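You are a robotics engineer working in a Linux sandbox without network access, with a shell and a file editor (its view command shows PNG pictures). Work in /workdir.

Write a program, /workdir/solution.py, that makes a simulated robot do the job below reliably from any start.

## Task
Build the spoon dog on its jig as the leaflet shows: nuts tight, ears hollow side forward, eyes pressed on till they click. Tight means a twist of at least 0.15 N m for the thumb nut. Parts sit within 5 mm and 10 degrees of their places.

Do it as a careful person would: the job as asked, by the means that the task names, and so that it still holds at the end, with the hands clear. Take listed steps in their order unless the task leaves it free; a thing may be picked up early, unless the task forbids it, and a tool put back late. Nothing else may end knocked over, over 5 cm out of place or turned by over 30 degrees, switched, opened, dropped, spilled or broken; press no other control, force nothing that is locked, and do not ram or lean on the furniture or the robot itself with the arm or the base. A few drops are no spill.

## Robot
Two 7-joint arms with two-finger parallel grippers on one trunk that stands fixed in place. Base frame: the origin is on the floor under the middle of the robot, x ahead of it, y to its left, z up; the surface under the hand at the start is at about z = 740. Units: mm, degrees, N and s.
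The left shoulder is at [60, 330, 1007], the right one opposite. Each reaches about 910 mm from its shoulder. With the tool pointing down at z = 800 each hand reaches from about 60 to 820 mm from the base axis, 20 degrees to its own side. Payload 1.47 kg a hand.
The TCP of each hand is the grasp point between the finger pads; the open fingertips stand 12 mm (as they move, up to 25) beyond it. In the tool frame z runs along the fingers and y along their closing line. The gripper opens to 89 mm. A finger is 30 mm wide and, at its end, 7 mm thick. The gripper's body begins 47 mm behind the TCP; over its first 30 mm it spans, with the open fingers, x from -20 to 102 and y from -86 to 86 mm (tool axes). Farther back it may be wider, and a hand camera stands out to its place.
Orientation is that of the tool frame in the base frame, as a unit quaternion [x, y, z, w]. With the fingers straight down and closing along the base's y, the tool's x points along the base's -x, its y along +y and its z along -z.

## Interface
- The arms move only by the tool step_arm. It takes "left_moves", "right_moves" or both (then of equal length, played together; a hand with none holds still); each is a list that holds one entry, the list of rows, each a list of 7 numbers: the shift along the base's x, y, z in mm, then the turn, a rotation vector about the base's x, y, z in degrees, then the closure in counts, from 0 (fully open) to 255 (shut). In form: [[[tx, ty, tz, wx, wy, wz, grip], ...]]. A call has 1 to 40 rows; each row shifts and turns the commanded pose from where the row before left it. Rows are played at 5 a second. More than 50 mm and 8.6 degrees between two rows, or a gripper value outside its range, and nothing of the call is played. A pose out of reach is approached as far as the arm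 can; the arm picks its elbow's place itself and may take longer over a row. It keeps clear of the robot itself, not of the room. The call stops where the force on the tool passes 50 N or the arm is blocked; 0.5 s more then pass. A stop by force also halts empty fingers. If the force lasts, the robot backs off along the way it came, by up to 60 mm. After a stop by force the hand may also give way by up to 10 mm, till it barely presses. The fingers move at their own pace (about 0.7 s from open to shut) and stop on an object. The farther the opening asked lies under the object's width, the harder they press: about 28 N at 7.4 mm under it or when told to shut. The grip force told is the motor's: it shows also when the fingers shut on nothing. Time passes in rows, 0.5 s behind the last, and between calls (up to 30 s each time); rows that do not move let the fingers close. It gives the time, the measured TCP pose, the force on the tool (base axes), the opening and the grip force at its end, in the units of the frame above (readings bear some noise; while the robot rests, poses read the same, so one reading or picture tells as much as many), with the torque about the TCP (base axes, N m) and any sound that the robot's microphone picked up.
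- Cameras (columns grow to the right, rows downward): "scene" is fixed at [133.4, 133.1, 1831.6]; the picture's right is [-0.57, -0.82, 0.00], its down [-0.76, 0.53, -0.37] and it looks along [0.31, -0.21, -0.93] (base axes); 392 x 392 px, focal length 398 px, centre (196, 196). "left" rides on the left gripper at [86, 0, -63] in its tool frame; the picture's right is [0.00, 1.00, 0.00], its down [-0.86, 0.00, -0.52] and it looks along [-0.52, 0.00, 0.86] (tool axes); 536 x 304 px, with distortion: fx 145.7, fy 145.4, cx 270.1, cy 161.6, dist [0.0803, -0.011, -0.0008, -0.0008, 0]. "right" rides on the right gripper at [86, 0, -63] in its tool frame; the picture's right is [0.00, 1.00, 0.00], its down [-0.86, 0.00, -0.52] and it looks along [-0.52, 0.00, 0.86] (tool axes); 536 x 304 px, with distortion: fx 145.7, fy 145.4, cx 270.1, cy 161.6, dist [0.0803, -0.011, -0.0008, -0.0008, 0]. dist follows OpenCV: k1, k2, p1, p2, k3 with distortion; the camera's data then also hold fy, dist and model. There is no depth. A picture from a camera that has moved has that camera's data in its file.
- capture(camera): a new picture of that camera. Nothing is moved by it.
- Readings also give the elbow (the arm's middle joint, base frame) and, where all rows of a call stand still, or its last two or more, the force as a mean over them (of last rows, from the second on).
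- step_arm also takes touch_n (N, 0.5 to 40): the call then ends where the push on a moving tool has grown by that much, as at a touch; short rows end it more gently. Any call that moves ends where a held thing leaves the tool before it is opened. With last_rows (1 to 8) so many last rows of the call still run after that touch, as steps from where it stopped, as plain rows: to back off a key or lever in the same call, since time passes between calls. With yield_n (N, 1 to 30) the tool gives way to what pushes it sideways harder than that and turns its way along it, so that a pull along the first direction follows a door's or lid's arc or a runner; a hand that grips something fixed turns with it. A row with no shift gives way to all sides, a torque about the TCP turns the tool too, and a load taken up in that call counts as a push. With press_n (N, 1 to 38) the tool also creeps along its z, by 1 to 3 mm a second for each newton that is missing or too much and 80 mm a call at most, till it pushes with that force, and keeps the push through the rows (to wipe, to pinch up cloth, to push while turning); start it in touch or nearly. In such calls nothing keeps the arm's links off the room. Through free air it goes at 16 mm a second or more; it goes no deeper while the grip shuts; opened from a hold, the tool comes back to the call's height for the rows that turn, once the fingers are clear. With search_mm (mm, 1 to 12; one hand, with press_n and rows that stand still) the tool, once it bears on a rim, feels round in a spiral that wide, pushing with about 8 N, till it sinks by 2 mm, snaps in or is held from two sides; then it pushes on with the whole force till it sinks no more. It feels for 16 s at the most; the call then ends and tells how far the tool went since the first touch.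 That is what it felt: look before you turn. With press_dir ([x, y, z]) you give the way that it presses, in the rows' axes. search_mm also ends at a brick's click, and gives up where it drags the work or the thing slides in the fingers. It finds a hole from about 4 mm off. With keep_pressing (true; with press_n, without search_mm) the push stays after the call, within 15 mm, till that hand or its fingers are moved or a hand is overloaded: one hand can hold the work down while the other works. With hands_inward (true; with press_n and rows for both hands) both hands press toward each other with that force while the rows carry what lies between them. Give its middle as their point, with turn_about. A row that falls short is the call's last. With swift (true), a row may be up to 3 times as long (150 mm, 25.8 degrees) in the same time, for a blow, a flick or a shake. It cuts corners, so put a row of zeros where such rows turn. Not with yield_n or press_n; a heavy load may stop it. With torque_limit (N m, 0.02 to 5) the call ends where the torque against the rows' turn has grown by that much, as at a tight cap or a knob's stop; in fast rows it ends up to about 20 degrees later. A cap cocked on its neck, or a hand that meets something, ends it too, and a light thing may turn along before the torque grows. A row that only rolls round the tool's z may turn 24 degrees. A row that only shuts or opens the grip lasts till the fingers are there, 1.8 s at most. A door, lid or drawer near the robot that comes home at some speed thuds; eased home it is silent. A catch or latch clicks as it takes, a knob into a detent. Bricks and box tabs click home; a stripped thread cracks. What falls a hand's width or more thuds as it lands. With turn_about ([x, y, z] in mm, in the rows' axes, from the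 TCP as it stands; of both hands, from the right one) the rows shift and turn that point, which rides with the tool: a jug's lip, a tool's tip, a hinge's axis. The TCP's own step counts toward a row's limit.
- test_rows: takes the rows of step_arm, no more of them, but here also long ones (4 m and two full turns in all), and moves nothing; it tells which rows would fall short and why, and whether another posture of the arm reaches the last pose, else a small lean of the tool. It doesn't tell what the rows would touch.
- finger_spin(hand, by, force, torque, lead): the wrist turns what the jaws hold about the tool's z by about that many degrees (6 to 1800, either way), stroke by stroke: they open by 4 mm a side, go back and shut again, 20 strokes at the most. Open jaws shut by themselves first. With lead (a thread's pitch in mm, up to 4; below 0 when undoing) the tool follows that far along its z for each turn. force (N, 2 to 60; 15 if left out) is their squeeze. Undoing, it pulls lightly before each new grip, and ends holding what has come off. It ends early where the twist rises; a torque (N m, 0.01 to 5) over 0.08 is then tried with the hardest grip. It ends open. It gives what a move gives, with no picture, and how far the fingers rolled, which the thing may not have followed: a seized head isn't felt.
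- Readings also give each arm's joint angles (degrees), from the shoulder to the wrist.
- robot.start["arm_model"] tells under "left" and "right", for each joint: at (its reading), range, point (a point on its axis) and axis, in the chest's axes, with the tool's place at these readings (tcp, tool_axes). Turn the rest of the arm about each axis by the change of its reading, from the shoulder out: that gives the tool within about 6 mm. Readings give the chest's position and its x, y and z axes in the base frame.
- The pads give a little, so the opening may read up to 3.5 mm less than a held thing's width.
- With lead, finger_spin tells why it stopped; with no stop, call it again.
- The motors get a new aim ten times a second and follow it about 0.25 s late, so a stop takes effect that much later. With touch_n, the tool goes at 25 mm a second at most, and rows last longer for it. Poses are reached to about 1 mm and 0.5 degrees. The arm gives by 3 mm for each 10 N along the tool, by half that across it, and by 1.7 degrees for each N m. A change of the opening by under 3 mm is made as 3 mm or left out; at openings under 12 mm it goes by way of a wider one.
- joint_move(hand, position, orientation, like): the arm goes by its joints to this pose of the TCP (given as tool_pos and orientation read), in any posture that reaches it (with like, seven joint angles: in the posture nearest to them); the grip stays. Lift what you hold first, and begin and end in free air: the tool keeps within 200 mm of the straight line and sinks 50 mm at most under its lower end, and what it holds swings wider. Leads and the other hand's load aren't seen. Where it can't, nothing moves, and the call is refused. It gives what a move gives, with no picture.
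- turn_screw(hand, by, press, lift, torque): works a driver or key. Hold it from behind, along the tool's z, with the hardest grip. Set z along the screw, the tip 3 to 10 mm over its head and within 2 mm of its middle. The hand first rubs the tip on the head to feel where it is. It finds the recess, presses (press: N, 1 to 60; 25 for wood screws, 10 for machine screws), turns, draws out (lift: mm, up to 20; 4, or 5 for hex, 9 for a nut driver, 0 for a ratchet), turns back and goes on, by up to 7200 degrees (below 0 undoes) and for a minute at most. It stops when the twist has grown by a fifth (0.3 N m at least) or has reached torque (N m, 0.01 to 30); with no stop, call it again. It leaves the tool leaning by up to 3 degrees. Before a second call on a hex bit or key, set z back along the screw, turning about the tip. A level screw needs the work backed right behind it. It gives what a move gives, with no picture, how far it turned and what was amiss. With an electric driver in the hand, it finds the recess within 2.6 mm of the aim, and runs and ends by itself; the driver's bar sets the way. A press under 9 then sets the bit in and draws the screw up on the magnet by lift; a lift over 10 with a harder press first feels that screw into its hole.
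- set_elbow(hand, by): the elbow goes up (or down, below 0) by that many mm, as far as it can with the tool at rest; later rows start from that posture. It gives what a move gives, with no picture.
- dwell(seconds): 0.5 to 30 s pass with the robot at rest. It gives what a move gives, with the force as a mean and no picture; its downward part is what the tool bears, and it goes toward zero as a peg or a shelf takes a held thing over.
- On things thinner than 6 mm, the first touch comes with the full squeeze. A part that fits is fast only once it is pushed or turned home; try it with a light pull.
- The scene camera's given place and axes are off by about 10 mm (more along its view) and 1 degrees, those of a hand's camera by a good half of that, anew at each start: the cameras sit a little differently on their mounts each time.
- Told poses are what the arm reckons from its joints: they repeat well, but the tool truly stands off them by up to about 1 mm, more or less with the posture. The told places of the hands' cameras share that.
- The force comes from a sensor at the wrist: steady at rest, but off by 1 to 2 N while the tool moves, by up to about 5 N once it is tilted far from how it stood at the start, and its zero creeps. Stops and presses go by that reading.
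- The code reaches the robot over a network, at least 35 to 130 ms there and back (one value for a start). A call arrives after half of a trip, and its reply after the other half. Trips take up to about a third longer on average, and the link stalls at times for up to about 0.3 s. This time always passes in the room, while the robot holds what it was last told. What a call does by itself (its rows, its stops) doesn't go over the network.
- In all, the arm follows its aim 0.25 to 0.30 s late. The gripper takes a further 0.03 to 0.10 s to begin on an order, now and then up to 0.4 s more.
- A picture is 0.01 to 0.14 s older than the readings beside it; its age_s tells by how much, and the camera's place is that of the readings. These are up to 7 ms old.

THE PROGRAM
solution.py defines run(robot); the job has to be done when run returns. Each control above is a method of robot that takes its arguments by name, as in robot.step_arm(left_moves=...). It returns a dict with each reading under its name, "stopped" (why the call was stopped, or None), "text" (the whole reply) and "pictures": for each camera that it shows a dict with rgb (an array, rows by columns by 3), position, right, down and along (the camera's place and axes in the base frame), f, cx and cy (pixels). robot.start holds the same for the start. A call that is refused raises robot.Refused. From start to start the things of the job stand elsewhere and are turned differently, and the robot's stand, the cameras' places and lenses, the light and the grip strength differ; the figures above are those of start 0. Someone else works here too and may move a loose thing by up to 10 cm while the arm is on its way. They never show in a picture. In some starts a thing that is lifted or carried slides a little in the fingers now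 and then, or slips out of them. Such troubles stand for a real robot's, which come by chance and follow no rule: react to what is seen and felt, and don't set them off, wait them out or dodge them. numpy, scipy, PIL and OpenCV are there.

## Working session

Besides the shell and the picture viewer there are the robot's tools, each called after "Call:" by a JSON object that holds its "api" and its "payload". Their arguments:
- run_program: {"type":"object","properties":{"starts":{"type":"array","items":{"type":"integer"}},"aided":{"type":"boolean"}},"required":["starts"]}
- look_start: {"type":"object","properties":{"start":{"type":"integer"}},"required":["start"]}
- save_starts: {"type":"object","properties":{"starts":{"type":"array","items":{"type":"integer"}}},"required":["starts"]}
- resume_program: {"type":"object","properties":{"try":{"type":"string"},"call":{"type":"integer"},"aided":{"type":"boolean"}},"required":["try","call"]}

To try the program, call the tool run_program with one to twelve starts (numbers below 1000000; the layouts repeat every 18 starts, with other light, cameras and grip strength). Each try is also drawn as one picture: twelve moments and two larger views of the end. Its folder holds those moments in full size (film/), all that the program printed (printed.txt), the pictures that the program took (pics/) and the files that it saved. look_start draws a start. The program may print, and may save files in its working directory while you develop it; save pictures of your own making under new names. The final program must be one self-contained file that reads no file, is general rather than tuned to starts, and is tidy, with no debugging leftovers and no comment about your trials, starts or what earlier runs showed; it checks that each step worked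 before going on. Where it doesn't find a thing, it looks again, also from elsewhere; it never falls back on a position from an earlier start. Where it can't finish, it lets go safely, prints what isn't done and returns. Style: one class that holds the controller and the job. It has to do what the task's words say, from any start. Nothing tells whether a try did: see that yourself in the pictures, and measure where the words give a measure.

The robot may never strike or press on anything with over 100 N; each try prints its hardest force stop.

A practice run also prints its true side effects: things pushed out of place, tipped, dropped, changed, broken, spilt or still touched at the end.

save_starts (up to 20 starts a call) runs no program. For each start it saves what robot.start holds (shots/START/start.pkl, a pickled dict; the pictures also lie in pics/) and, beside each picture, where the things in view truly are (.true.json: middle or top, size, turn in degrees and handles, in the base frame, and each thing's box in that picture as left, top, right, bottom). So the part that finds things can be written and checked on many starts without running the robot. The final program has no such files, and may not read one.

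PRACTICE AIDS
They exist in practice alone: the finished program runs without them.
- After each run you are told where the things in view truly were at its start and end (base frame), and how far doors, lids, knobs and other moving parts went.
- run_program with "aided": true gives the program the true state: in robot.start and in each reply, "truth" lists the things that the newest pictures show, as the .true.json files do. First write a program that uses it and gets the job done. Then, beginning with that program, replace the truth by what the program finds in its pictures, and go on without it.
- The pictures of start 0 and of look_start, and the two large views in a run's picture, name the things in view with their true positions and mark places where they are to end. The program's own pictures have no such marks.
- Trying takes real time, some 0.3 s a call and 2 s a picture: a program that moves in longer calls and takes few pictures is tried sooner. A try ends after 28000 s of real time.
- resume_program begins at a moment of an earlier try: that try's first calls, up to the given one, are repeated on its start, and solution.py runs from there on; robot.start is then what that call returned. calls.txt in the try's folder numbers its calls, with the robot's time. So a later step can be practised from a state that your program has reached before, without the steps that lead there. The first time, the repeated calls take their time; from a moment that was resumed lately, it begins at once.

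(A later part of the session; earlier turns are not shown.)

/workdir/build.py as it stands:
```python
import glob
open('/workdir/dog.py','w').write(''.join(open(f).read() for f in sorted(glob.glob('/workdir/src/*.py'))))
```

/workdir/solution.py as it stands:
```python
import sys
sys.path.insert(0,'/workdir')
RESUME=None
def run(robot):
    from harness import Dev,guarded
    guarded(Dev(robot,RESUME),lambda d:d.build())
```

```bash
cd /workdir; export OPENBLAS_NUM_THREADS=1 OMP_NUM_THREADS=1; F="route\|board\|elbow\|agree\|watch\|absent\|calibration"; sed -n '/===== hip spacer/,/===== hip nut/p' runs/047_start88/log.txt | grep -v "$F" | cut -c1-150 | head -70;  sed -n '/===== left eye/,/--- mount/p' runs/047_start88/log.txt | grep -v "$F" | cut -c1-170 | head -20; echo; grep -h "would fall\|blocked\|stopped" runs/047_start*/log.txt | sed 's/^\[[^]]*\] //' | sed 's/[0-9.-]\+/N/g' | cut -c1-130 | sort | uniq -c | sort -rn | head -14
```

```text
[453 t682 c111 p92] ===== hip spacer
[453 t682 c120 p92] way spacer right mount 5.65 width 18.00 tip [0.0 -11.0 7.0] z [0.0 -0.5 -0.9] leans (31 30)
[460 t702 c120 p95] locate spacer 0.67 was 0.71 [-0.4 0.3 0.9 0.2 -0.0 0.2]
[462 t705 c120 p95] at grasp spacer [-0.1 0.2 -0.0]
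[463 t706 c120 p95] closed 18.90 for 18.00 (-0.10 0.90 0.60)
[463 t706 c120 p95] lift 0 1.17 1.17 1.17
[464 t709 c120 p95] --- mount
[466 t709 c121 p95] tight right 1.70 [0.0 49.9] 451.18
[476 t722 c121 p98] align spine 0.60 1230 [-0.4 -1.1 0.3 -0.0 0.0 -0.1]
[493 t738 c123 p100] in hand spacer 0 0 0.74 279 [-0.3 -0.3 1.0] [0.4 0.1 0.0]
[493 t738 c123 p100]    truth [-1.0 0.7 -0.4] tilt 0.40 1
[496 t745 c123 p100]   peck [0.0 0.0] [0.7 0.1 13.1]
[498 t748 c123 p100]   peck [-1.4 0.0] [-1.5 -0.1 12.2]
[500 t752 c123 p100]   peck [-1.4 -1.9] [-1.3 -1.3 12.7]
[502 t756 c123 p100]   peck [-1.7 1.9] [-1.4 0.8 13.3]
[504 t760 c123 p100]   peck [-2.9 -1.5] [-3.4 -1.3 14.0]
[506 t763 c123 p100]   peck [0.2 -1.7] [-0.2 -1.2 13.0]
[508 t767 c123 p100]   peck [1.0 2.9] [0.9 2.3 14.1]
[510 t771 c123 p100]   peck [-0.8 -2.9] [-0.7 -1.3 12.5]
[512 t774 c123 p100]   peck [0.6 -2.9] [0.7 -4.1 14.1]
[514 t778 c123 p100]   peck [-0.4 0.2] [-0.3 -0.3 12.7]
[516 t782 c123 p100]   peck [1.7 -1.2] [2.1 -0.9 14.0]
[518 t785 c123 p100]   peck [-1.5 -2.5] [-2.0 -1.9 13.5]
[519 t787 c123 p100] TROUBLE the hip spacer stays 13.5 mm off its seat
[519 t787 c123 p100] --- mount
[527 t799 c123 p103] align spine 0.67 1147 [0.5 1.3 -0.5 0.0 -0.1 -0.2]
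[537 t812 c124 p105] in hand spacer 0 0 0.81 250 [-0.0 0.5 0.1] [-0.4 1.4 0.2]
[537 t812 c124 p105]    truth [1.0 0.5 -0.2] tilt 1.38 0
[540 t820 c124 p105]   peck [0.0 0.0] [0.1 -0.3 6.1]
[540 t820 c124 p105]   in after 1 hip spacer [0.1 -0.3 6.1]
[541 t823 c124 p105]   down [0.1 0.1 1.2] True (-0.10 0.50 0.20)
[547 t830 c124 p107] inspect hip spacer 0.65 112 [-0.2 0.2 -0.1] [0.9 0.4 0.7]
[547 t830 c124 p107] ===== shoulder nut
[547 t830 c126 p107] way nut right mount 0.31 width 23.00 tip [0.0 -0.0 6.3] z [0.0 -0.0 -1.0] leans (0 0)
[555 t844 c126 p110] locate nut 0.65 was 0.75 [-1.2 -1.0 -0.2 -0.1 -0.0 -0.7]
[557 t847 c126 p110] at grasp nut [-0.3 -0.2 0.3]
[558 t848 c126 p110] closed 24.00 for 23.00 (-0.40 1.00 0.10)
[558 t848 c126 p110] lift 0 7.39 7.39 12.00
[559 t850 c126 p110] --- mount
[567 t858 c127 p113] align spine 0.66 1287 [-0.1 -1.2 -0.0 -0.0 0.1 0.0]
[567 t858 c129 p113] blocked travel no clear way for the left hand
[581 t892 c133 p115] in hand nut 0 0 0.70 483 [0.8 -0.2 -0.3] [-0.3 -0.4 0.0]
[581 t892 c133 p115]    truth [-0.7 0.0 0.1] tilt 0.41 0
[584 t899 c133 p115]   peck [0.0 5.0] [-0.2 4.8 8.4]
[586 t902 c133 p115]   peck [0.0 0.0] [0.0 0.4 6.9]
[586 t902 c133 p115]   in after 1 shoulder nut [0.0 0.4 6.9]
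[589 t909 c133 p115]   thread False 4.90 0.27
[590 t910 c133 p115] TROUBLE the shoulder nut's thread hasn't caught
[590 t910 c133 p115] --- mount
[597 t917 c134 p118] align spine 0.64 1089 [-0.8 0.3 0.1 -0.0 -0.0 -0.1]
[609 t942 c138 p120] in hand nut 0 0 0.67 381 [0.1 0.1 -0.4] [0.0 -2.0 0.0]
[609 t942 c138 p120]    truth [0.1 0.5 -0.5] tilt 2.20 1
[612 t948 c138 p120]   peck [0.0 5.0] [0.3 5.0 8.6]
[614 t952 c138 p120]   peck [0.0 0.0] [-0.2 -0.2 5.0]
[614 t952 c138 p120]   in after 1 shoulder nut [-0.2 -0.2 5.0]
[617 t958 c138 p120]   thread True 0.00 -0.02
[618 t1027 c138 p120] spin 1070.00 [470 154 898]
[619 t1102 c138 p120] stopped finger_spin the twist at the wrist rose to the torque asked for
[619 t1102 c138 p120] spin 1003.00 [470 154 896]
[625 t1109 c138 p122] inspect shoulder nut 0.67 240 [-0.2 0.2 -1.1] [-1.2 0.6 -0.8]
[625 t1109 c138 p122] ===== hip nut
[883 t1790 c181 p172] ===== left eye
[883 t1790 c184 p172] way eye left mount 3.56 width 11.60 tip [0.0 -11.5 2.3] z [0.0 -0.0 -1.0] leans (0 0)
[892 t1803 c184 p175] locate eye 0.52 was 0.79 [-0.9 -0.8 -0.1 -0.0 0.0 0.1]
[894 t1806 c184 p175] at grasp eye [-0.4 0.5 -0.1]
[895 t1807 c184 p175] closed 0.00 for 11.60 (-0.50 1.00 -0.40)
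[897 t1810 c184 p175] TROUBLE the fingers didn't close on the eye
[915 t1823 c187 p179] found ((eye 0.79 [291 169 747]))
[928 t1836 c189 p182] closely eye 0.79 0.78 [290 168 747] up [0.0 -0.0 1.0] moved 1.06
[928 t1836 c189 p182]    truth [-0.6 -0.6 0.5] tilt 0.07 0
[928 t1836 c192 p182] way eye right mount 4.50 width 11.60 tip [0.0 11.4 6.3] z [0.0 0.3 -1.0] leans (15 15)
[938 t1855 c192 p185] locate eye 0.87 was 0.78 [-0.4 0.5 -0.7 -0.1 -0.1 0.3]
[940 t1858 c192 p185] at grasp eye [0.2 0.8 -0.1]
[941 t1859 c192 p185] closed 12.20 for 11.60 (-0.60 1.10 0.00)
[941 t1859 c192 p185] lift 0 7.31 7.31 12.00
[942 t1861 c192 p185] --- mount

     36 stopped finger_spin the twist at the wrist rose to the torque asked for
     22 blocked travel no clear way for the left hand
      4 stopped step_arm stopped in row N (right hand): the held thing left the tool; the commanded pose is now the measured one
      2 blocked travel no clear way for the right hand
      1 would fall short right hand would fall short: row N (row N: the arm would meet the other arm; short by N mm and N degrees; another
      1 stopped step_arm stopped in row N (left hand): the held thing left the tool; the commanded pose is now the measured one
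      1 stopped finger_spin the grip shut on nothing
```

```bash
cd /workdir && ls && ls runs | tail -5 && ls bak
```

```text
__pycache__
bak
build.py
cj
ck.py
cl
dev.py
dog.py
ed.py
final.py
harness.py
kin.py
lg
lib.py
mock.py
pics
py
rs
runs
shots
solution.py
src
start0
stat.py
tmp
047_start93
047_start94
047_start95
047_start96
047_start97
solution_029.py
solution_047.py
src_ctx10a
src_ctx11a
src_ctx12a
src_ctx12b
src_ctx3
src_ctx4a
src_ctx4b
src_ctx5
src_ctx6a
src_ctx7a
src_ctx8a
src_ctx8b
src_ctx9a
src_ctx9b
src_ctx9c
```

```bash
cd /workdir && export OPENBLAS_NUM_THREADS=1 OMP_NUM_THREADS=1 && python3 final.py && cp tmp/final_solution.py solution.py && cmp solution.py bak/solution_047.py && wc solution.py
```

```text
2997 lines
  2996  19655 161474 solution.py
```

Call:
{"api": "run_program", "payload": {"starts": [98,99,100,101,102,103,104,105,106,107,108,109]}}

```text
start 98: the program ran to its end; ended at 2423 s after 1605 calls; force stops 0; side effects: none; picture: runs/048_start98/film.png
truly, at the start (base frame, mm): spoon spine middle [446.0, 225.0, 758.0], turned 57.0 degrees; spoon tongue middle [516.0, 441.0, 768.0], turned -86.0 degrees; spoon skull middle [422.0, 422.0, 779.0], turned -86.0 degrees; right hind leg middle [558.0, -126.0, 791.0], turned -78.0 degrees; left hind leg middle [704.0, -263.0, 795.0], turned -39.0 degrees; right front leg middle [692.0, -139.0, 791.0], turned 52.0 degrees; left front leg middle [569.0, -267.0, 795.0], turned -93.0 degrees; spoon ear middle [434.0, -26.0, 780.0], turned -92.0 degrees; spoon ear middle [432.0, -76.0, 780.0], turned -92.0 degrees; spoon tail middle [430.0, -137.0, 793.0], turned -92.0 degrees; spacer ring middle [429.0, -181.0, 759.0], turned -92.0 degrees; spacer ring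 middle [427.0, -226.0, 759.0], turned -92.0 degrees; thumb nut middle [522.0, 10.0, 761.0], turned -69.0 degrees; thumb nut middle [547.0, 63.0, 761.0], turned -7.0 degrees; thumb nut middle [360.0, -39.0, 759.0], turned -93.0 degrees; bead eye middle [497.0, -164.0, 746.0], turned -91.0 degrees
truly, at the end (base frame, mm): spoon spine middle [570.0, 154.0, 869.0], turned -90.0 degrees; spoon tongue middle [571.0, 261.0, 884.0], turned -91.0 degrees; spoon skull middle [570.0, 244.0, 895.0], turned -90.0 degrees; right hind leg middle [591.0, 72.0, 803.0], turned -87.0 degrees; left hind leg middle [547.0, 70.0, 807.0], turned -88.0 degrees; right front leg middle [593.0, 184.0, 803.0], turned -91.0 degrees; left front leg middle [548.0, 184.0, 807.0], turned -89.0 degrees; spoon ear middle [585.0, 229.0, 922.0], turned -91.0 degrees; spoon ear middle [554.0, 230.0, 922.0], turned -90.0 degrees; spoon tail middle [570.0, 16.0, 886.0], turned -90.0 degrees; spacer ring middle [570.0, 53.0, 865.0], turned 119.0 degrees; spacer ring middle [570.0, 153.0, 865.0], turned 120.0 degrees; thumb nut middle [570.0, 53.0, 877.0], turned -102.0 degrees; thumb nut middle [570.0, 153.0, 877.0], turned -16.0 degrees; thumb nut middle [570.0, 207.0, 907.0], turned 102.0 degrees; bead eye middle [561.0, 255.0, 904.0], turned -15.0 degrees
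At the left hind leg: the left hind leg slipped out of the fingers.
At the left hind leg: the left hind leg slipped out of the fingers.
At the shoulder nut: the nut slipped out of the fingers.
The spoon dog is built.

start 99: the program ran to its end; ended at 2102 s after 1311 calls; force stops 0; side effects: none; picture: runs/048_start99/film.png
truly, at the start (base frame, mm): spoon spine middle [434.0, 6.0, 766.0], turned -146.0 degrees; spoon tongue middle [455.0, 273.0, 768.0], turned -83.0 degrees; spoon skull middle [363.0, 249.0, 779.0], turned -83.0 degrees; right hind leg middle [350.0, -111.0, 791.0], turned 27.0 degrees; left hind leg middle [741.0, -324.0, 795.0], turned -141.0 degrees; right front leg middle [518.0, -223.0, 791.0], turned 60.0 degrees; left front leg middle [563.0, -395.0, 795.0], turned -171.0 degrees; spoon ear middle [394.0, -215.0, 780.0], turned -87.0 degrees; spoon ear middle [397.0, -265.0, 780.0], turned -87.0 degrees; spoon tail middle [400.0, -326.0, 793.0], turned -87.0 degrees; spacer ring middle [402.0, -370.0, 759.0], turned -87.0 degrees; spacer ring middle [404.0, -415.0, 759.0], turned -87.0 degrees; thumb nut middle [521.0, -137.0, 761.0], turned -52.0 degrees; thumb nut middle [355.0, -374.0, 759.0], turned -177.0 degrees; thumb nut middle [355.0, -311.0, 759.0], turned 40.0 degrees; bead eye middle [275.0, -265.0, 746.0], turned -103.0 degrees
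truly, at the end (base frame, mm): spoon spine middle [520.0, 4.0, 869.0], turned -90.0 degrees; spoon tongue middle [520.0, 111.0, 884.0], turned -91.0 degrees; spoon skull middle [520.0, 95.0, 895.0], turned -91.0 degrees; right hind leg middle [543.0, -80.0, 803.0], turned -92.0 degrees; left hind leg middle [499.0, -79.0, 807.0], turned -89.0 degrees; right front leg middle [543.0, 34.0, 803.0], turned -93.0 degrees; left front leg middle [498.0, 35.0, 807.0], turned -90.0 degrees; spoon ear middle [535.0, 80.0, 922.0], turned -90.0 degrees; spoon ear middle [504.0, 79.0, 922.0], turned -91.0 degrees; spoon tail middle [521.0, -134.0, 886.0], turned -90.0 degrees; spacer ring middle [521.0, -98.0, 865.0], turned -78.0 degrees; spacer ring middle [519.0, 3.0, 865.0], turned -91.0 degrees; thumb nut middle [519.0, 57.0, 907.0], turned -104.0 degrees; thumb nut middle [520.0, 3.0, 877.0], turned 34.0 degrees; thumb nut middle [520.0, -97.0, 877.0], turned -48.0 degrees; bead eye middle [528.0, 105.0, 904.0], turned -179.0 degrees
The spoon dog is built.

start 100: the program ran to its end; ended at 1976 s after 995 calls; force stops 0; side effects: none; picture: runs/048_start100/film.png
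truly, at the start (base frame, mm): spoon spine middle [566.0, 208.0, 760.0], turned 20.0 degrees; spoon tongue middle [617.0, 531.0, 768.0], turned -94.0 degrees; spoon skull middle [521.0, 526.0, 779.0], turned -94.0 degrees; right hind leg middle [647.0, 37.0, 791.0], turned -2.0 degrees; left hind leg middle [895.0, -106.0, 795.0], turned 147.0 degrees; right front leg middle [767.0, -29.0, 791.0], turned -94.0 degrees; left front leg middle [722.0, -153.0, 795.0], turned -153.0 degrees; spoon ear middle [550.0, 25.0, 780.0], turned -90.0 degrees; spoon ear middle [550.0, -25.0, 780.0], turned -90.0 degrees; spoon tail middle [550.0, -86.0, 793.0], turned -90.0 degrees; spacer ring middle [550.0, -130.0, 759.0], turned -90.0 degrees; spacer ring middle [550.0, -175.0, 759.0], turned -90.0 degrees; thumb nut middle [447.0, -131.0, 749.0], turned 95.0 degrees; thumb nut middle [512.0, 21.0, 759.0], turned 5.0 degrees; thumb nut middle [449.0, 105.0, 749.0], turned 46.0 degrees; bead eye middle [426.0, -204.0, 746.0], turned -139.0 degrees
truly, at the end (base frame, mm): spoon spine middle [670.0, 255.0, 869.0], turned -90.0 degrees; spoon tongue middle [670.0, 362.0, 884.0], turned -91.0 degrees; spoon skull middle [669.0, 345.0, 895.0], turned -89.0 degrees; right hind leg middle [691.0, 173.0, 803.0], turned -87.0 degrees; left hind leg middle [648.0, 171.0, 807.0], turned -89.0 degrees; right front leg middle [690.0, 286.0, 803.0], turned -88.0 degrees; left front leg middle [649.0, 285.0, 807.0], turned -91.0 degrees; spoon ear middle [654.0, 330.0, 922.0], turned -87.0 degrees; spoon ear middle [685.0, 331.0, 922.0], turned -87.0 degrees; spoon tail middle [670.0, 117.0, 886.0], turned -90.0 degrees; spacer ring middle [670.0, 153.0, 865.0], turned 133.0 degrees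; spacer ring middle [670.0, 253.0, 865.0], turned -76.0 degrees; thumb nut middle [670.0, 153.0, 877.0], turned 37.0 degrees; thumb nut middle [670.0, 253.0, 877.0], turned -102.0 degrees; thumb nut middle [670.0, 307.0, 907.0], turned -89.0 degrees; bead eye middle [678.0, 356.0, 904.0], turned 31.0 degrees
At the left hind leg: the left hind leg slipped out of the fingers.
The spoon dog is built.

start 101: the program ran to its end; ended at 2070 s after 1203 calls; force stops 0; side effects: none; picture: runs/048_start101/film.png
truly, at the start (base frame, mm): spoon spine middle [490.0, 339.0, 789.0], turned 107.0 degrees; spoon tongue middle [393.0, 384.0, 768.0], turned -92.0 degrees; spoon skull middle [297.0, 375.0, 779.0], turned -92.0 degrees; right hind leg middle [493.0, -212.0, 791.0], turned -102.0 degrees; left hind leg middle [649.0, -236.0, 795.0], turned 155.0 degrees; right front leg middle [298.0, 135.0, 791.0], turned -32.0 degrees; left front leg middle [628.0, -353.0, 795.0], turned 9.0 degrees; spoon ear middle [352.0, -142.0, 780.0], turned -88.0 degrees; spoon ear middle [354.0, -192.0, 780.0], turned -88.0 degrees; spoon tail middle [357.0, -253.0, 793.0], turned -88.0 degrees; spacer ring middle [358.0, -297.0, 759.0], turned -88.0 degrees; spacer ring middle [360.0, -342.0, 759.0], turned -88.0 degrees; thumb nut middle [282.0, 33.0, 749.0], turned 109.0 degrees; thumb nut middle [498.0, -61.0, 751.0], turned -131.0 degrees; thumb nut middle [228.0, -217.0, 749.0], turned 122.0 degrees; bead eye middle [269.0, -84.0, 746.0], turned -2.0 degrees
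truly, at the end (base frame, mm): spoon spine middle [470.0, 105.0, 869.0], turned -90.0 degrees; spoon tongue middle [471.0, 212.0, 884.0], turned -91.0 degrees; spoon skull middle [471.0, 195.0, 895.0], turned -90.0 degrees; right hind leg middle [491.0, 22.0, 803.0], turned -87.0 degrees; left hind leg middle [448.0, 21.0, 807.0], turned -89.0 degrees; right front leg middle [492.0, 135.0, 803.0], turned -90.0 degrees; left front leg middle [449.0, 135.0, 807.0], turned -90.0 degrees; spoon ear middle [455.0, 180.0, 922.0], turned -88.0 degrees; spoon ear middle [487.0, 180.0, 922.0], turned -87.0 degrees; spoon tail middle [470.0, -33.0, 886.0], turned -90.0 degrees; spacer ring middle [470.0, 3.0, 865.0], turned -108.0 degrees; spacer ring middle [470.0, 103.0, 865.0], turned 89.0 degrees; thumb nut middle [470.0, 103.0, 877.0], turned -88.0 degrees; thumb nut middle [470.0, 157.0, 907.0], turned -77.0 degrees; thumb nut middle [470.0, 3.0, 877.0], turned -150.0 degrees; bead eye middle [479.0, 205.0, 904.0], turned -137.0 degrees
At the skull: the skull slipped out of the fingers.
The spoon dog is built.

start 102: the program ran to its end; ended at 2208 s after 1147 calls; force stops 0; side effects: none; picture: runs/048_start102/film.png
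truly, at the start (base frame, mm): spoon spine middle [575.0, 285.0, 756.0], turned 87.0 degrees; spoon tongue middle [391.0, 385.0, 768.0], turned -87.0 degrees; spoon skull middle [297.0, 367.0, 779.0], turned -87.0 degrees; right hind leg middle [437.0, -202.0, 791.0], turned -95.0 degrees; left hind leg middle [715.0, -278.0, 795.0], turned -6.0 degrees; right front leg middle [535.0, -128.0, 791.0], turned -126.0 degrees; left front leg middle [476.0, -322.0, 795.0], turned -128.0 degrees; spoon ear middle [353.0, -140.0, 780.0], turned -89.0 degrees; spoon ear middle [354.0, -190.0, 780.0], turned -89.0 degrees; spoon tail middle [355.0, -251.0, 793.0], turned -89.0 degrees; spacer ring middle [356.0, -295.0, 759.0], turned -89.0 degrees; spacer ring middle [357.0, -340.0, 759.0], turned -89.0 degrees; thumb nut middle [380.0, 30.0, 749.0], turned -49.0 degrees; thumb nut middle [390.0, -34.0, 749.0], turned -129.0 degrees; thumb nut middle [245.0, -171.0, 749.0], turned -116.0 degrees; bead eye middle [439.0, -133.0, 746.0], turned 132.0 degrees
truly, at the end (base frame, mm): spoon spine middle [470.0, 105.0, 869.0], turned -90.0 degrees; spoon tongue middle [471.0, 211.0, 884.0], turned -91.0 degrees; spoon skull middle [471.0, 195.0, 895.0], turned -91.0 degrees; right hind leg middle [491.0, 23.0, 803.0], turned -87.0 degrees; left hind leg middle [449.0, 21.0, 807.0], turned -90.0 degrees; right front leg middle [491.0, 136.0, 803.0], turned -87.0 degrees; left front leg middle [448.0, 135.0, 807.0], turned -89.0 degrees; spoon ear middle [455.0, 180.0, 922.0], turned -91.0 degrees; spoon ear middle [486.0, 179.0, 922.0], turned -91.0 degrees; spoon tail middle [471.0, -33.0, 886.0], turned -90.0 degrees; spacer ring middle [470.0, 4.0, 865.0], turned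 -59.0 degrees; spacer ring middle [470.0, 103.0, 865.0], turned -105.0 degrees; thumb nut middle [470.0, 3.0, 877.0], turned 68.0 degrees; thumb nut middle [470.0, 157.0, 907.0], turned -82.0 degrees; thumb nut middle [470.0, 103.0, 877.0], turned 31.0 degrees; bead eye middle [463.0, 205.0, 904.0], turned 43.0 degrees
At the spine: the spine slipped out of the fingers.
The spoon dog is built.

start 103: the program ran to its end; ended at 2208 s after 1359 calls; force stops 0; side effects: none; picture: runs/048_start103/film.png
truly, at the start (base frame, mm): spoon spine middle [342.0, 27.0, 756.0], turned -75.0 degrees; spoon tongue middle [410.0, 281.0, 768.0], turned -90.0 degrees; spoon skull middle [315.0, 269.0, 779.0], turned -90.0 degrees; right hind leg middle [460.0, -299.0, 791.0], turned -91.0 degrees; left hind leg middle [722.0, -326.0, 795.0], turned -4.0 degrees; right front leg middle [627.0, -264.0, 791.0], turned -90.0 degrees; left front leg middle [465.0, -419.0, 795.0], turned -84.0 degrees; spoon ear middle [347.0, -245.0, 780.0], turned -89.0 degrees; spoon ear middle [348.0, -295.0, 780.0], turned -89.0 degrees; spoon tail middle [348.0, -356.0, 793.0], turned -89.0 degrees; spacer ring middle [349.0, -400.0, 759.0], turned -89.0 degrees; spacer ring middle [349.0, -445.0, 759.0], turned -89.0 degrees; thumb nut middle [250.0, -53.0, 749.0], turned 35.0 degrees; thumb nut middle [517.0, -113.0, 761.0], turned 8.0 degrees; thumb nut middle [388.0, -177.0, 749.0], turned 4.0 degrees; bead eye middle [404.0, -455.0, 746.0], turned -139.0 degrees
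truly, at the end (base frame, mm): spoon spine middle [470.0, 4.0, 869.0], turned -90.0 degrees; spoon tongue middle [471.0, 111.0, 884.0], turned -91.0 degrees; spoon skull middle [470.0, 94.0, 895.0], turned -91.0 degrees; right hind leg middle [491.0, -77.0, 803.0], turned -86.0 degrees; left hind leg middle [448.0, -80.0, 807.0], turned -89.0 degrees; right front leg middle [490.0, 35.0, 803.0], turned -88.0 degrees; left front leg middle [448.0, 35.0, 807.0], turned -91.0 degrees; spoon ear middle [455.0, 79.0, 922.0], turned -91.0 degrees; spoon ear middle [486.0, 78.0, 922.0], turned -90.0 degrees; spoon tail middle [470.0, -134.0, 886.0], turned -90.0 degrees; spacer ring middle [470.0, -97.0, 865.0], turned -86.0 degrees; spacer ring middle [470.0, 3.0, 865.0], turned 89.0 degrees; thumb nut middle [470.0, -97.0, 877.0], turned -26.0 degrees; thumb nut middle [469.0, 57.0, 907.0], turned -48.0 degrees; thumb nut middle [470.0, 3.0, 877.0], turned 1.0 degrees; bead eye middle [462.0, 105.0, 904.0], turned 75.0 degrees
At the tail: the tail slipped out of the fingers.
The spoon dog is built.

start 104: the program ran to its end; ended at 2466 s after 1249 calls; force stops 0; side effects: none; picture: runs/048_start104/film.png
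truly, at the start (base frame, mm): spoon spine middle [642.0, 465.0, 756.0], turned 83.0 degrees; spoon tongue middle [444.0, 425.0, 768.0], turned -88.0 degrees; spoon skull middle [349.0, 410.0, 779.0], turned -88.0 degrees; right hind leg middle [344.0, 106.0, 791.0], turned -27.0 degrees; left hind leg middle [618.0, -223.0, 795.0], turned -79.0 degrees; right front leg middle [544.0, -85.0, 791.0], turned 140.0 degrees; left front leg middle [494.0, -259.0, 795.0], turned -82.0 degrees; spoon ear middle [406.0, -70.0, 780.0], turned -94.0 degrees; spoon ear middle [402.0, -120.0, 780.0], turned -94.0 degrees; spoon tail middle [399.0, -181.0, 793.0], turned -94.0 degrees; spacer ring middle [396.0, -225.0, 759.0], turned -94.0 degrees; spacer ring middle [393.0, -270.0, 759.0], turned -94.0 degrees; thumb nut middle [386.0, -314.0, 749.0], turned -7.0 degrees; thumb nut middle [382.0, 239.0, 749.0], turned 97.0 degrees; thumb nut middle [267.0, -226.0, 749.0], turned 169.0 degrees; bead eye middle [423.0, 121.0, 746.0], turned 125.0 degrees
truly, at the end (base frame, mm): spoon spine middle [520.0, 154.0, 869.0], turned -90.0 degrees; spoon tongue middle [519.0, 261.0, 884.0], turned -89.0 degrees; spoon skull middle [520.0, 245.0, 895.0], turned -90.0 degrees; right hind leg middle [541.0, 72.0, 803.0], turned -87.0 degrees; left hind leg middle [499.0, 71.0, 807.0], turned -90.0 degrees; right front leg middle [540.0, 186.0, 803.0], turned -87.0 degrees; left front leg middle [499.0, 185.0, 807.0], turned -90.0 degrees; spoon ear middle [535.0, 230.0, 922.0], turned -90.0 degrees; spoon ear middle [505.0, 229.0, 922.0], turned -89.0 degrees; spoon tail middle [521.0, 17.0, 886.0], turned -90.0 degrees; spacer ring middle [520.0, 53.0, 865.0], turned 15.0 degrees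; spacer ring middle [520.0, 153.0, 865.0], turned 104.0 degrees; thumb nut middle [520.0, 53.0, 877.0], turned -49.0 degrees; thumb nut middle [520.0, 153.0, 877.0], turned 32.0 degrees; thumb nut middle [520.0, 207.0, 907.0], turned 14.0 degrees; bead eye middle [529.0, 255.0, 904.0], turned 155.0 degrees
At the hip spacer: the spacer slipped out of the fingers.
At the hip spacer: the fingers met something at the spacer.
At the hip spacer: the hip spacer stays -7.3 mm off its seat.
At the hip spacer: the hip spacer stays 9.0 mm off its seat.
The spoon dog is built.

start 105: the program ran to its end; ended at 2126 s after 1026 calls; force stops 0; side effects: none; picture: runs/048_start105/film.png
truly, at the start (base frame, mm): spoon spine middle [501.0, 108.0, 766.0], turned 113.0 degrees; spoon tongue middle [518.0, 322.0, 768.0], turned -89.0 degrees; spoon skull middle [423.0, 309.0, 779.0], turned -89.0 degrees; right hind leg middle [637.0, -128.0, 791.0], turned 64.0 degrees; left hind leg middle [831.0, -340.0, 795.0], turned -171.0 degrees; right front leg middle [605.0, -245.0, 791.0], turned -156.0 degrees; left front leg middle [641.0, -366.0, 795.0], turned 177.0 degrees; spoon ear middle [462.0, -186.0, 780.0], turned -93.0 degrees; spoon ear middle [460.0, -236.0, 780.0], turned -93.0 degrees; spoon tail middle [457.0, -297.0, 793.0], turned -93.0 degrees; spacer ring middle [455.0, -341.0, 759.0], turned -93.0 degrees; spacer ring middle [453.0, -386.0, 759.0], turned -93.0 degrees; thumb nut middle [736.0, -261.0, 749.0], turned 140.0 degrees; thumb nut middle [401.0, -84.0, 749.0], turned -29.0 degrees; thumb nut middle [354.0, -46.0, 749.0], turned 88.0 degrees; bead eye middle [521.0, -148.0, 746.0], turned -116.0 degrees
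truly, at the end (base frame, mm): spoon spine middle [569.0, 54.0, 869.0], turned -89.0 degrees; spoon tongue middle [567.0, 161.0, 884.0], turned -89.0 degrees; spoon skull middle [569.0, 145.0, 895.0], turned -90.0 degrees; right hind leg middle [591.0, -28.0, 803.0], turned -87.0 degrees; left hind leg middle [549.0, -29.0, 807.0], turned -90.0 degrees; right front leg middle [593.0, 83.0, 803.0], turned -93.0 degrees; left front leg middle [548.0, 85.0, 807.0], turned -90.0 degrees; spoon ear middle [554.0, 129.0, 922.0], turned -90.0 degrees; spoon ear middle [584.0, 130.0, 922.0], turned -89.0 degrees; spoon tail middle [571.0, -84.0, 886.0], turned -89.0 degrees; spacer ring middle [570.0, -47.0, 865.0], turned -107.0 degrees; spacer ring middle [569.0, 52.0, 865.0], turned 74.0 degrees; thumb nut middle [570.0, 53.0, 877.0], turned -28.0 degrees; thumb nut middle [569.0, 107.0, 907.0], turned -46.0 degrees; thumb nut middle [571.0, -47.0, 877.0], turned -105.0 degrees; bead eye middle [561.0, 155.0, 904.0], turned 33.0 degrees
The spoon dog is built.

start 106: the program ran to its end; ended at 1941 s after 971 calls; force stops 0; side effects: none; picture: runs/048_start106/film.png
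truly, at the start (base frame, mm): spoon spine middle [553.0, 503.0, 787.0], turned -47.0 degrees; spoon tongue middle [403.0, 442.0, 768.0], turned -89.0 degrees; spoon skull middle [308.0, 428.0, 779.0], turned -89.0 degrees; right hind leg middle [434.0, -145.0, 791.0], turned -87.0 degrees; left hind leg middle [665.0, -207.0, 795.0], turned 130.0 degrees; right front leg middle [555.0, -17.0, 791.0], turned -93.0 degrees; left front leg middle [522.0, -170.0, 795.0], turned 72.0 degrees; spoon ear middle [351.0, -65.0, 780.0], turned -91.0 degrees; spoon ear middle [350.0, -115.0, 780.0], turned -91.0 degrees; spoon tail middle [349.0, -176.0, 793.0], turned -91.0 degrees; spacer ring middle [348.0, -220.0, 759.0], turned -91.0 degrees; spacer ring middle [347.0, -265.0, 759.0], turned -91.0 degrees; thumb nut middle [444.0, 148.0, 761.0], turned 116.0 degrees; thumb nut middle [301.0, 51.0, 749.0], turned -8.0 degrees; thumb nut middle [250.0, 0.0, 749.0], turned -78.0 degrees; bead eye middle [364.0, 103.0, 746.0], turned 136.0 degrees
truly, at the end (base frame, mm): spoon spine middle [470.0, 155.0, 869.0], turned -90.0 degrees; spoon tongue middle [470.0, 261.0, 884.0], turned -90.0 degrees; spoon skull middle [470.0, 245.0, 895.0], turned -90.0 degrees; right hind leg middle [491.0, 72.0, 803.0], turned -87.0 degrees; left hind leg middle [449.0, 71.0, 807.0], turned -90.0 degrees; right front leg middle [491.0, 185.0, 803.0], turned -89.0 degrees; left front leg middle [447.0, 184.0, 807.0], turned -89.0 degrees; spoon ear middle [485.0, 230.0, 922.0], turned -89.0 degrees; spoon ear middle [454.0, 230.0, 922.0], turned -87.0 degrees; spoon tail middle [471.0, 17.0, 886.0], turned -90.0 degrees; spacer ring middle [471.0, 53.0, 865.0], turned -87.0 degrees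; spacer ring middle [470.0, 153.0, 865.0], turned 92.0 degrees; thumb nut middle [470.0, 207.0, 907.0], turned -53.0 degrees; thumb nut middle [470.0, 53.0, 877.0], turned -129.0 degrees; thumb nut middle [470.0, 153.0, 877.0], turned 175.0 degrees; bead eye middle [478.0, 255.0, 904.0], turned 135.0 degrees
The spoon dog is built.

start 107: the program ran to its end; ended at 2017 s after 1070 calls; force stops 0; side effects: none; picture: runs/048_start107/film.png
truly, at the start (base frame, mm): spoon spine middle [353.0, 248.0, 759.0], turned 107.0 degrees; spoon tongue middle [439.0, 489.0, 768.0], turned -87.0 degrees; spoon skull middle [344.0, 472.0, 779.0], turned -87.0 degrees; right hind leg middle [433.0, -45.0, 791.0], turned -96.0 degrees; left hind leg middle [689.0, -146.0, 795.0], turned -117.0 degrees; right front leg middle [537.0, -15.0, 791.0], turned -56.0 degrees; left front leg middle [475.0, -226.0, 795.0], turned 95.0 degrees; spoon ear middle [337.0, -10.0, 780.0], turned -91.0 degrees; spoon ear middle [336.0, -60.0, 780.0], turned -91.0 degrees; spoon tail middle [334.0, -122.0, 793.0], turned -91.0 degrees; spacer ring middle [333.0, -166.0, 759.0], turned -91.0 degrees; spacer ring middle [332.0, -211.0, 759.0], turned -91.0 degrees; thumb nut middle [283.0, -64.0, 759.0], turned -156.0 degrees; thumb nut middle [314.0, 84.0, 749.0], turned 55.0 degrees; thumb nut middle [540.0, -119.0, 749.0], turned 48.0 degrees; bead eye middle [259.0, 17.0, 756.0], turned -20.0 degrees
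truly, at the end (base frame, mm): spoon spine middle [470.0, 204.0, 869.0], turned -90.0 degrees; spoon tongue middle [467.0, 311.0, 884.0], turned -87.0 degrees; spoon skull middle [469.0, 295.0, 895.0], turned -90.0 degrees; right hind leg middle [491.0, 122.0, 803.0], turned -86.0 degrees; left hind leg middle [449.0, 121.0, 807.0], turned -90.0 degrees; right front leg middle [491.0, 235.0, 803.0], turned -90.0 degrees; left front leg middle [448.0, 235.0, 807.0], turned -91.0 degrees; spoon ear middle [454.0, 279.0, 922.0], turned -90.0 degrees; spoon ear middle [485.0, 279.0, 922.0], turned -90.0 degrees; spoon tail middle [470.0, 67.0, 886.0], turned -90.0 degrees; spacer ring middle [470.0, 103.0, 865.0], turned -89.0 degrees; thumb nut middle [470.0, 203.0, 877.0], turned -86.0 degrees; thumb nut middle [470.0, 103.0, 877.0], turned 75.0 degrees; thumb nut middle [470.0, 257.0, 907.0], turned 165.0 degrees; bead eye middle [461.0, 305.0, 904.0], turned -19.0 degrees; bead eye middle [478.0, 305.0, 904.0], turned 60.0 degrees
At the neck nut: the nut slipped out of the fingers.
The spoon dog is built.

start 108: the program ran to its end; ended at 2082 s after 1317 calls; force stops 0; side effects: none; picture: runs/048_start108/film.png
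truly, at the start (base frame, mm): spoon spine middle [432.0, 186.0, 759.0], turned 30.0 degrees; spoon tongue middle [475.0, 341.0, 768.0], turned -86.0 degrees; spoon skull middle [381.0, 321.0, 779.0], turned -86.0 degrees; right hind leg middle [489.0, -249.0, 791.0], turned -95.0 degrees; left hind leg middle [714.0, -357.0, 795.0], turned -82.0 degrees; right front leg middle [597.0, -240.0, 791.0], turned -97.0 degrees; left front leg middle [497.0, -359.0, 795.0], turned 66.0 degrees; spoon ear middle [400.0, -175.0, 780.0], turned -90.0 degrees; spoon ear middle [400.0, -225.0, 780.0], turned -90.0 degrees; spoon tail middle [400.0, -286.0, 793.0], turned -90.0 degrees; spacer ring middle [400.0, -330.0, 759.0], turned -90.0 degrees; spacer ring middle [400.0, -375.0, 759.0], turned -90.0 degrees; thumb nut middle [600.0, -164.0, 749.0], turned -92.0 degrees; thumb nut middle [282.0, -371.0, 749.0], turned 163.0 degrees; thumb nut middle [605.0, -383.0, 749.0], turned 87.0 degrees; bead eye middle [411.0, -98.0, 746.0], turned -42.0 degrees
truly, at the end (base frame, mm): spoon spine middle [520.0, 54.0, 869.0], turned -90.0 degrees; spoon tongue middle [520.0, 161.0, 884.0], turned -90.0 degrees; spoon skull middle [520.0, 144.0, 895.0], turned -90.0 degrees; right hind leg middle [541.0, -28.0, 803.0], turned -86.0 degrees; left hind leg middle [498.0, -30.0, 807.0], turned -88.0 degrees; right front leg middle [540.0, 85.0, 803.0], turned -87.0 degrees; left front leg middle [497.0, 84.0, 807.0], turned -88.0 degrees; spoon ear middle [504.0, 128.0, 922.0], turned -90.0 degrees; spoon ear middle [535.0, 129.0, 922.0], turned -90.0 degrees; spoon tail middle [521.0, -84.0, 886.0], turned -90.0 degrees; spacer ring middle [520.0, -47.0, 865.0], turned 109.0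 degrees; spacer ring middle [520.0, 53.0, 865.0], turned -90.0 degrees; thumb nut middle [520.0, -47.0, 877.0], turned -100.0 degrees; thumb nut middle [520.0, 107.0, 907.0], turned -153.0 degrees; thumb nut middle [520.0, 53.0, 877.0], turned -22.0 degrees; bead eye middle [512.0, 155.0, 904.0], turned -146.0 degrees
At the hip nut: the hip nut's thread hasn't caught.
At the skull: the right hand didn't get where it was sent: it fell short.
The spoon dog is built.

start 109: the program ran to its end; ended at 2129 s after 1150 calls; force stops 0; side effects: none; picture: runs/048_start109/film.png
truly, at the start (base frame, mm): spoon spine middle [460.0, 311.0, 767.0], turned -89.0 degrees; spoon tongue middle [401.0, 420.0, 768.0], turned -84.0 degrees; spoon skull middle [308.0, 398.0, 779.0], turned -84.0 degrees; right hind leg middle [688.0, -225.0, 791.0], turned 83.0 degrees; left hind leg middle [446.0, -84.0, 795.0], turned 4.0 degrees; right front leg middle [549.0, -133.0, 791.0], turned 93.0 degrees; left front leg middle [473.0, -247.0, 795.0], turned -16.0 degrees; spoon ear middle [350.0, -75.0, 780.0], turned -90.0 degrees; spoon ear middle [350.0, -125.0, 780.0], turned -90.0 degrees; spoon tail middle [350.0, -186.0, 793.0], turned -90.0 degrees; spacer ring middle [350.0, -230.0, 759.0], turned -90.0 degrees; spacer ring middle [350.0, -275.0, 759.0], turned -90.0 degrees; thumb nut middle [262.0, 10.0, 749.0], turned -158.0 degrees; thumb nut middle [426.0, -172.0, 749.0], turned -20.0 degrees; thumb nut middle [558.0, -45.0, 749.0], turned 111.0 degrees; bead eye middle [316.0, -65.0, 756.0], turned 41.0 degrees
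truly, at the end (base frame, mm): spoon spine middle [470.0, 155.0, 869.0], turned -90.0 degrees; spoon tongue middle [471.0, 261.0, 884.0], turned -90.0 degrees; spoon skull middle [472.0, 245.0, 895.0], turned -92.0 degrees; right hind leg middle [491.0, 72.0, 803.0], turned -87.0 degrees; left hind leg middle [448.0, 72.0, 807.0], turned -90.0 degrees; right front leg middle [491.0, 186.0, 803.0], turned -88.0 degrees; left front leg middle [447.0, 184.0, 807.0], turned -88.0 degrees; spoon ear middle [456.0, 230.0, 922.0], turned -91.0 degrees; spoon ear middle [487.0, 229.0, 922.0], turned -90.0 degrees; spoon tail middle [470.0, 17.0, 886.0], turned -90.0 degrees; spacer ring middle [470.0, 53.0, 865.0], turned -74.0 degrees; spacer ring middle [470.0, 154.0, 865.0], turned 78.0 degrees; thumb nut middle [470.0, 53.0, 877.0], turned 143.0 degrees; thumb nut middle [470.0, 153.0, 877.0], turned 113.0 degrees; thumb nut middle [471.0, 207.0, 907.0], turned 65.0 degrees; bead eye middle [464.0, 256.0, 904.0], turned -17.0 degrees
At the right eye: the fingers didn't close on the eye.
The spoon dog is built.
```

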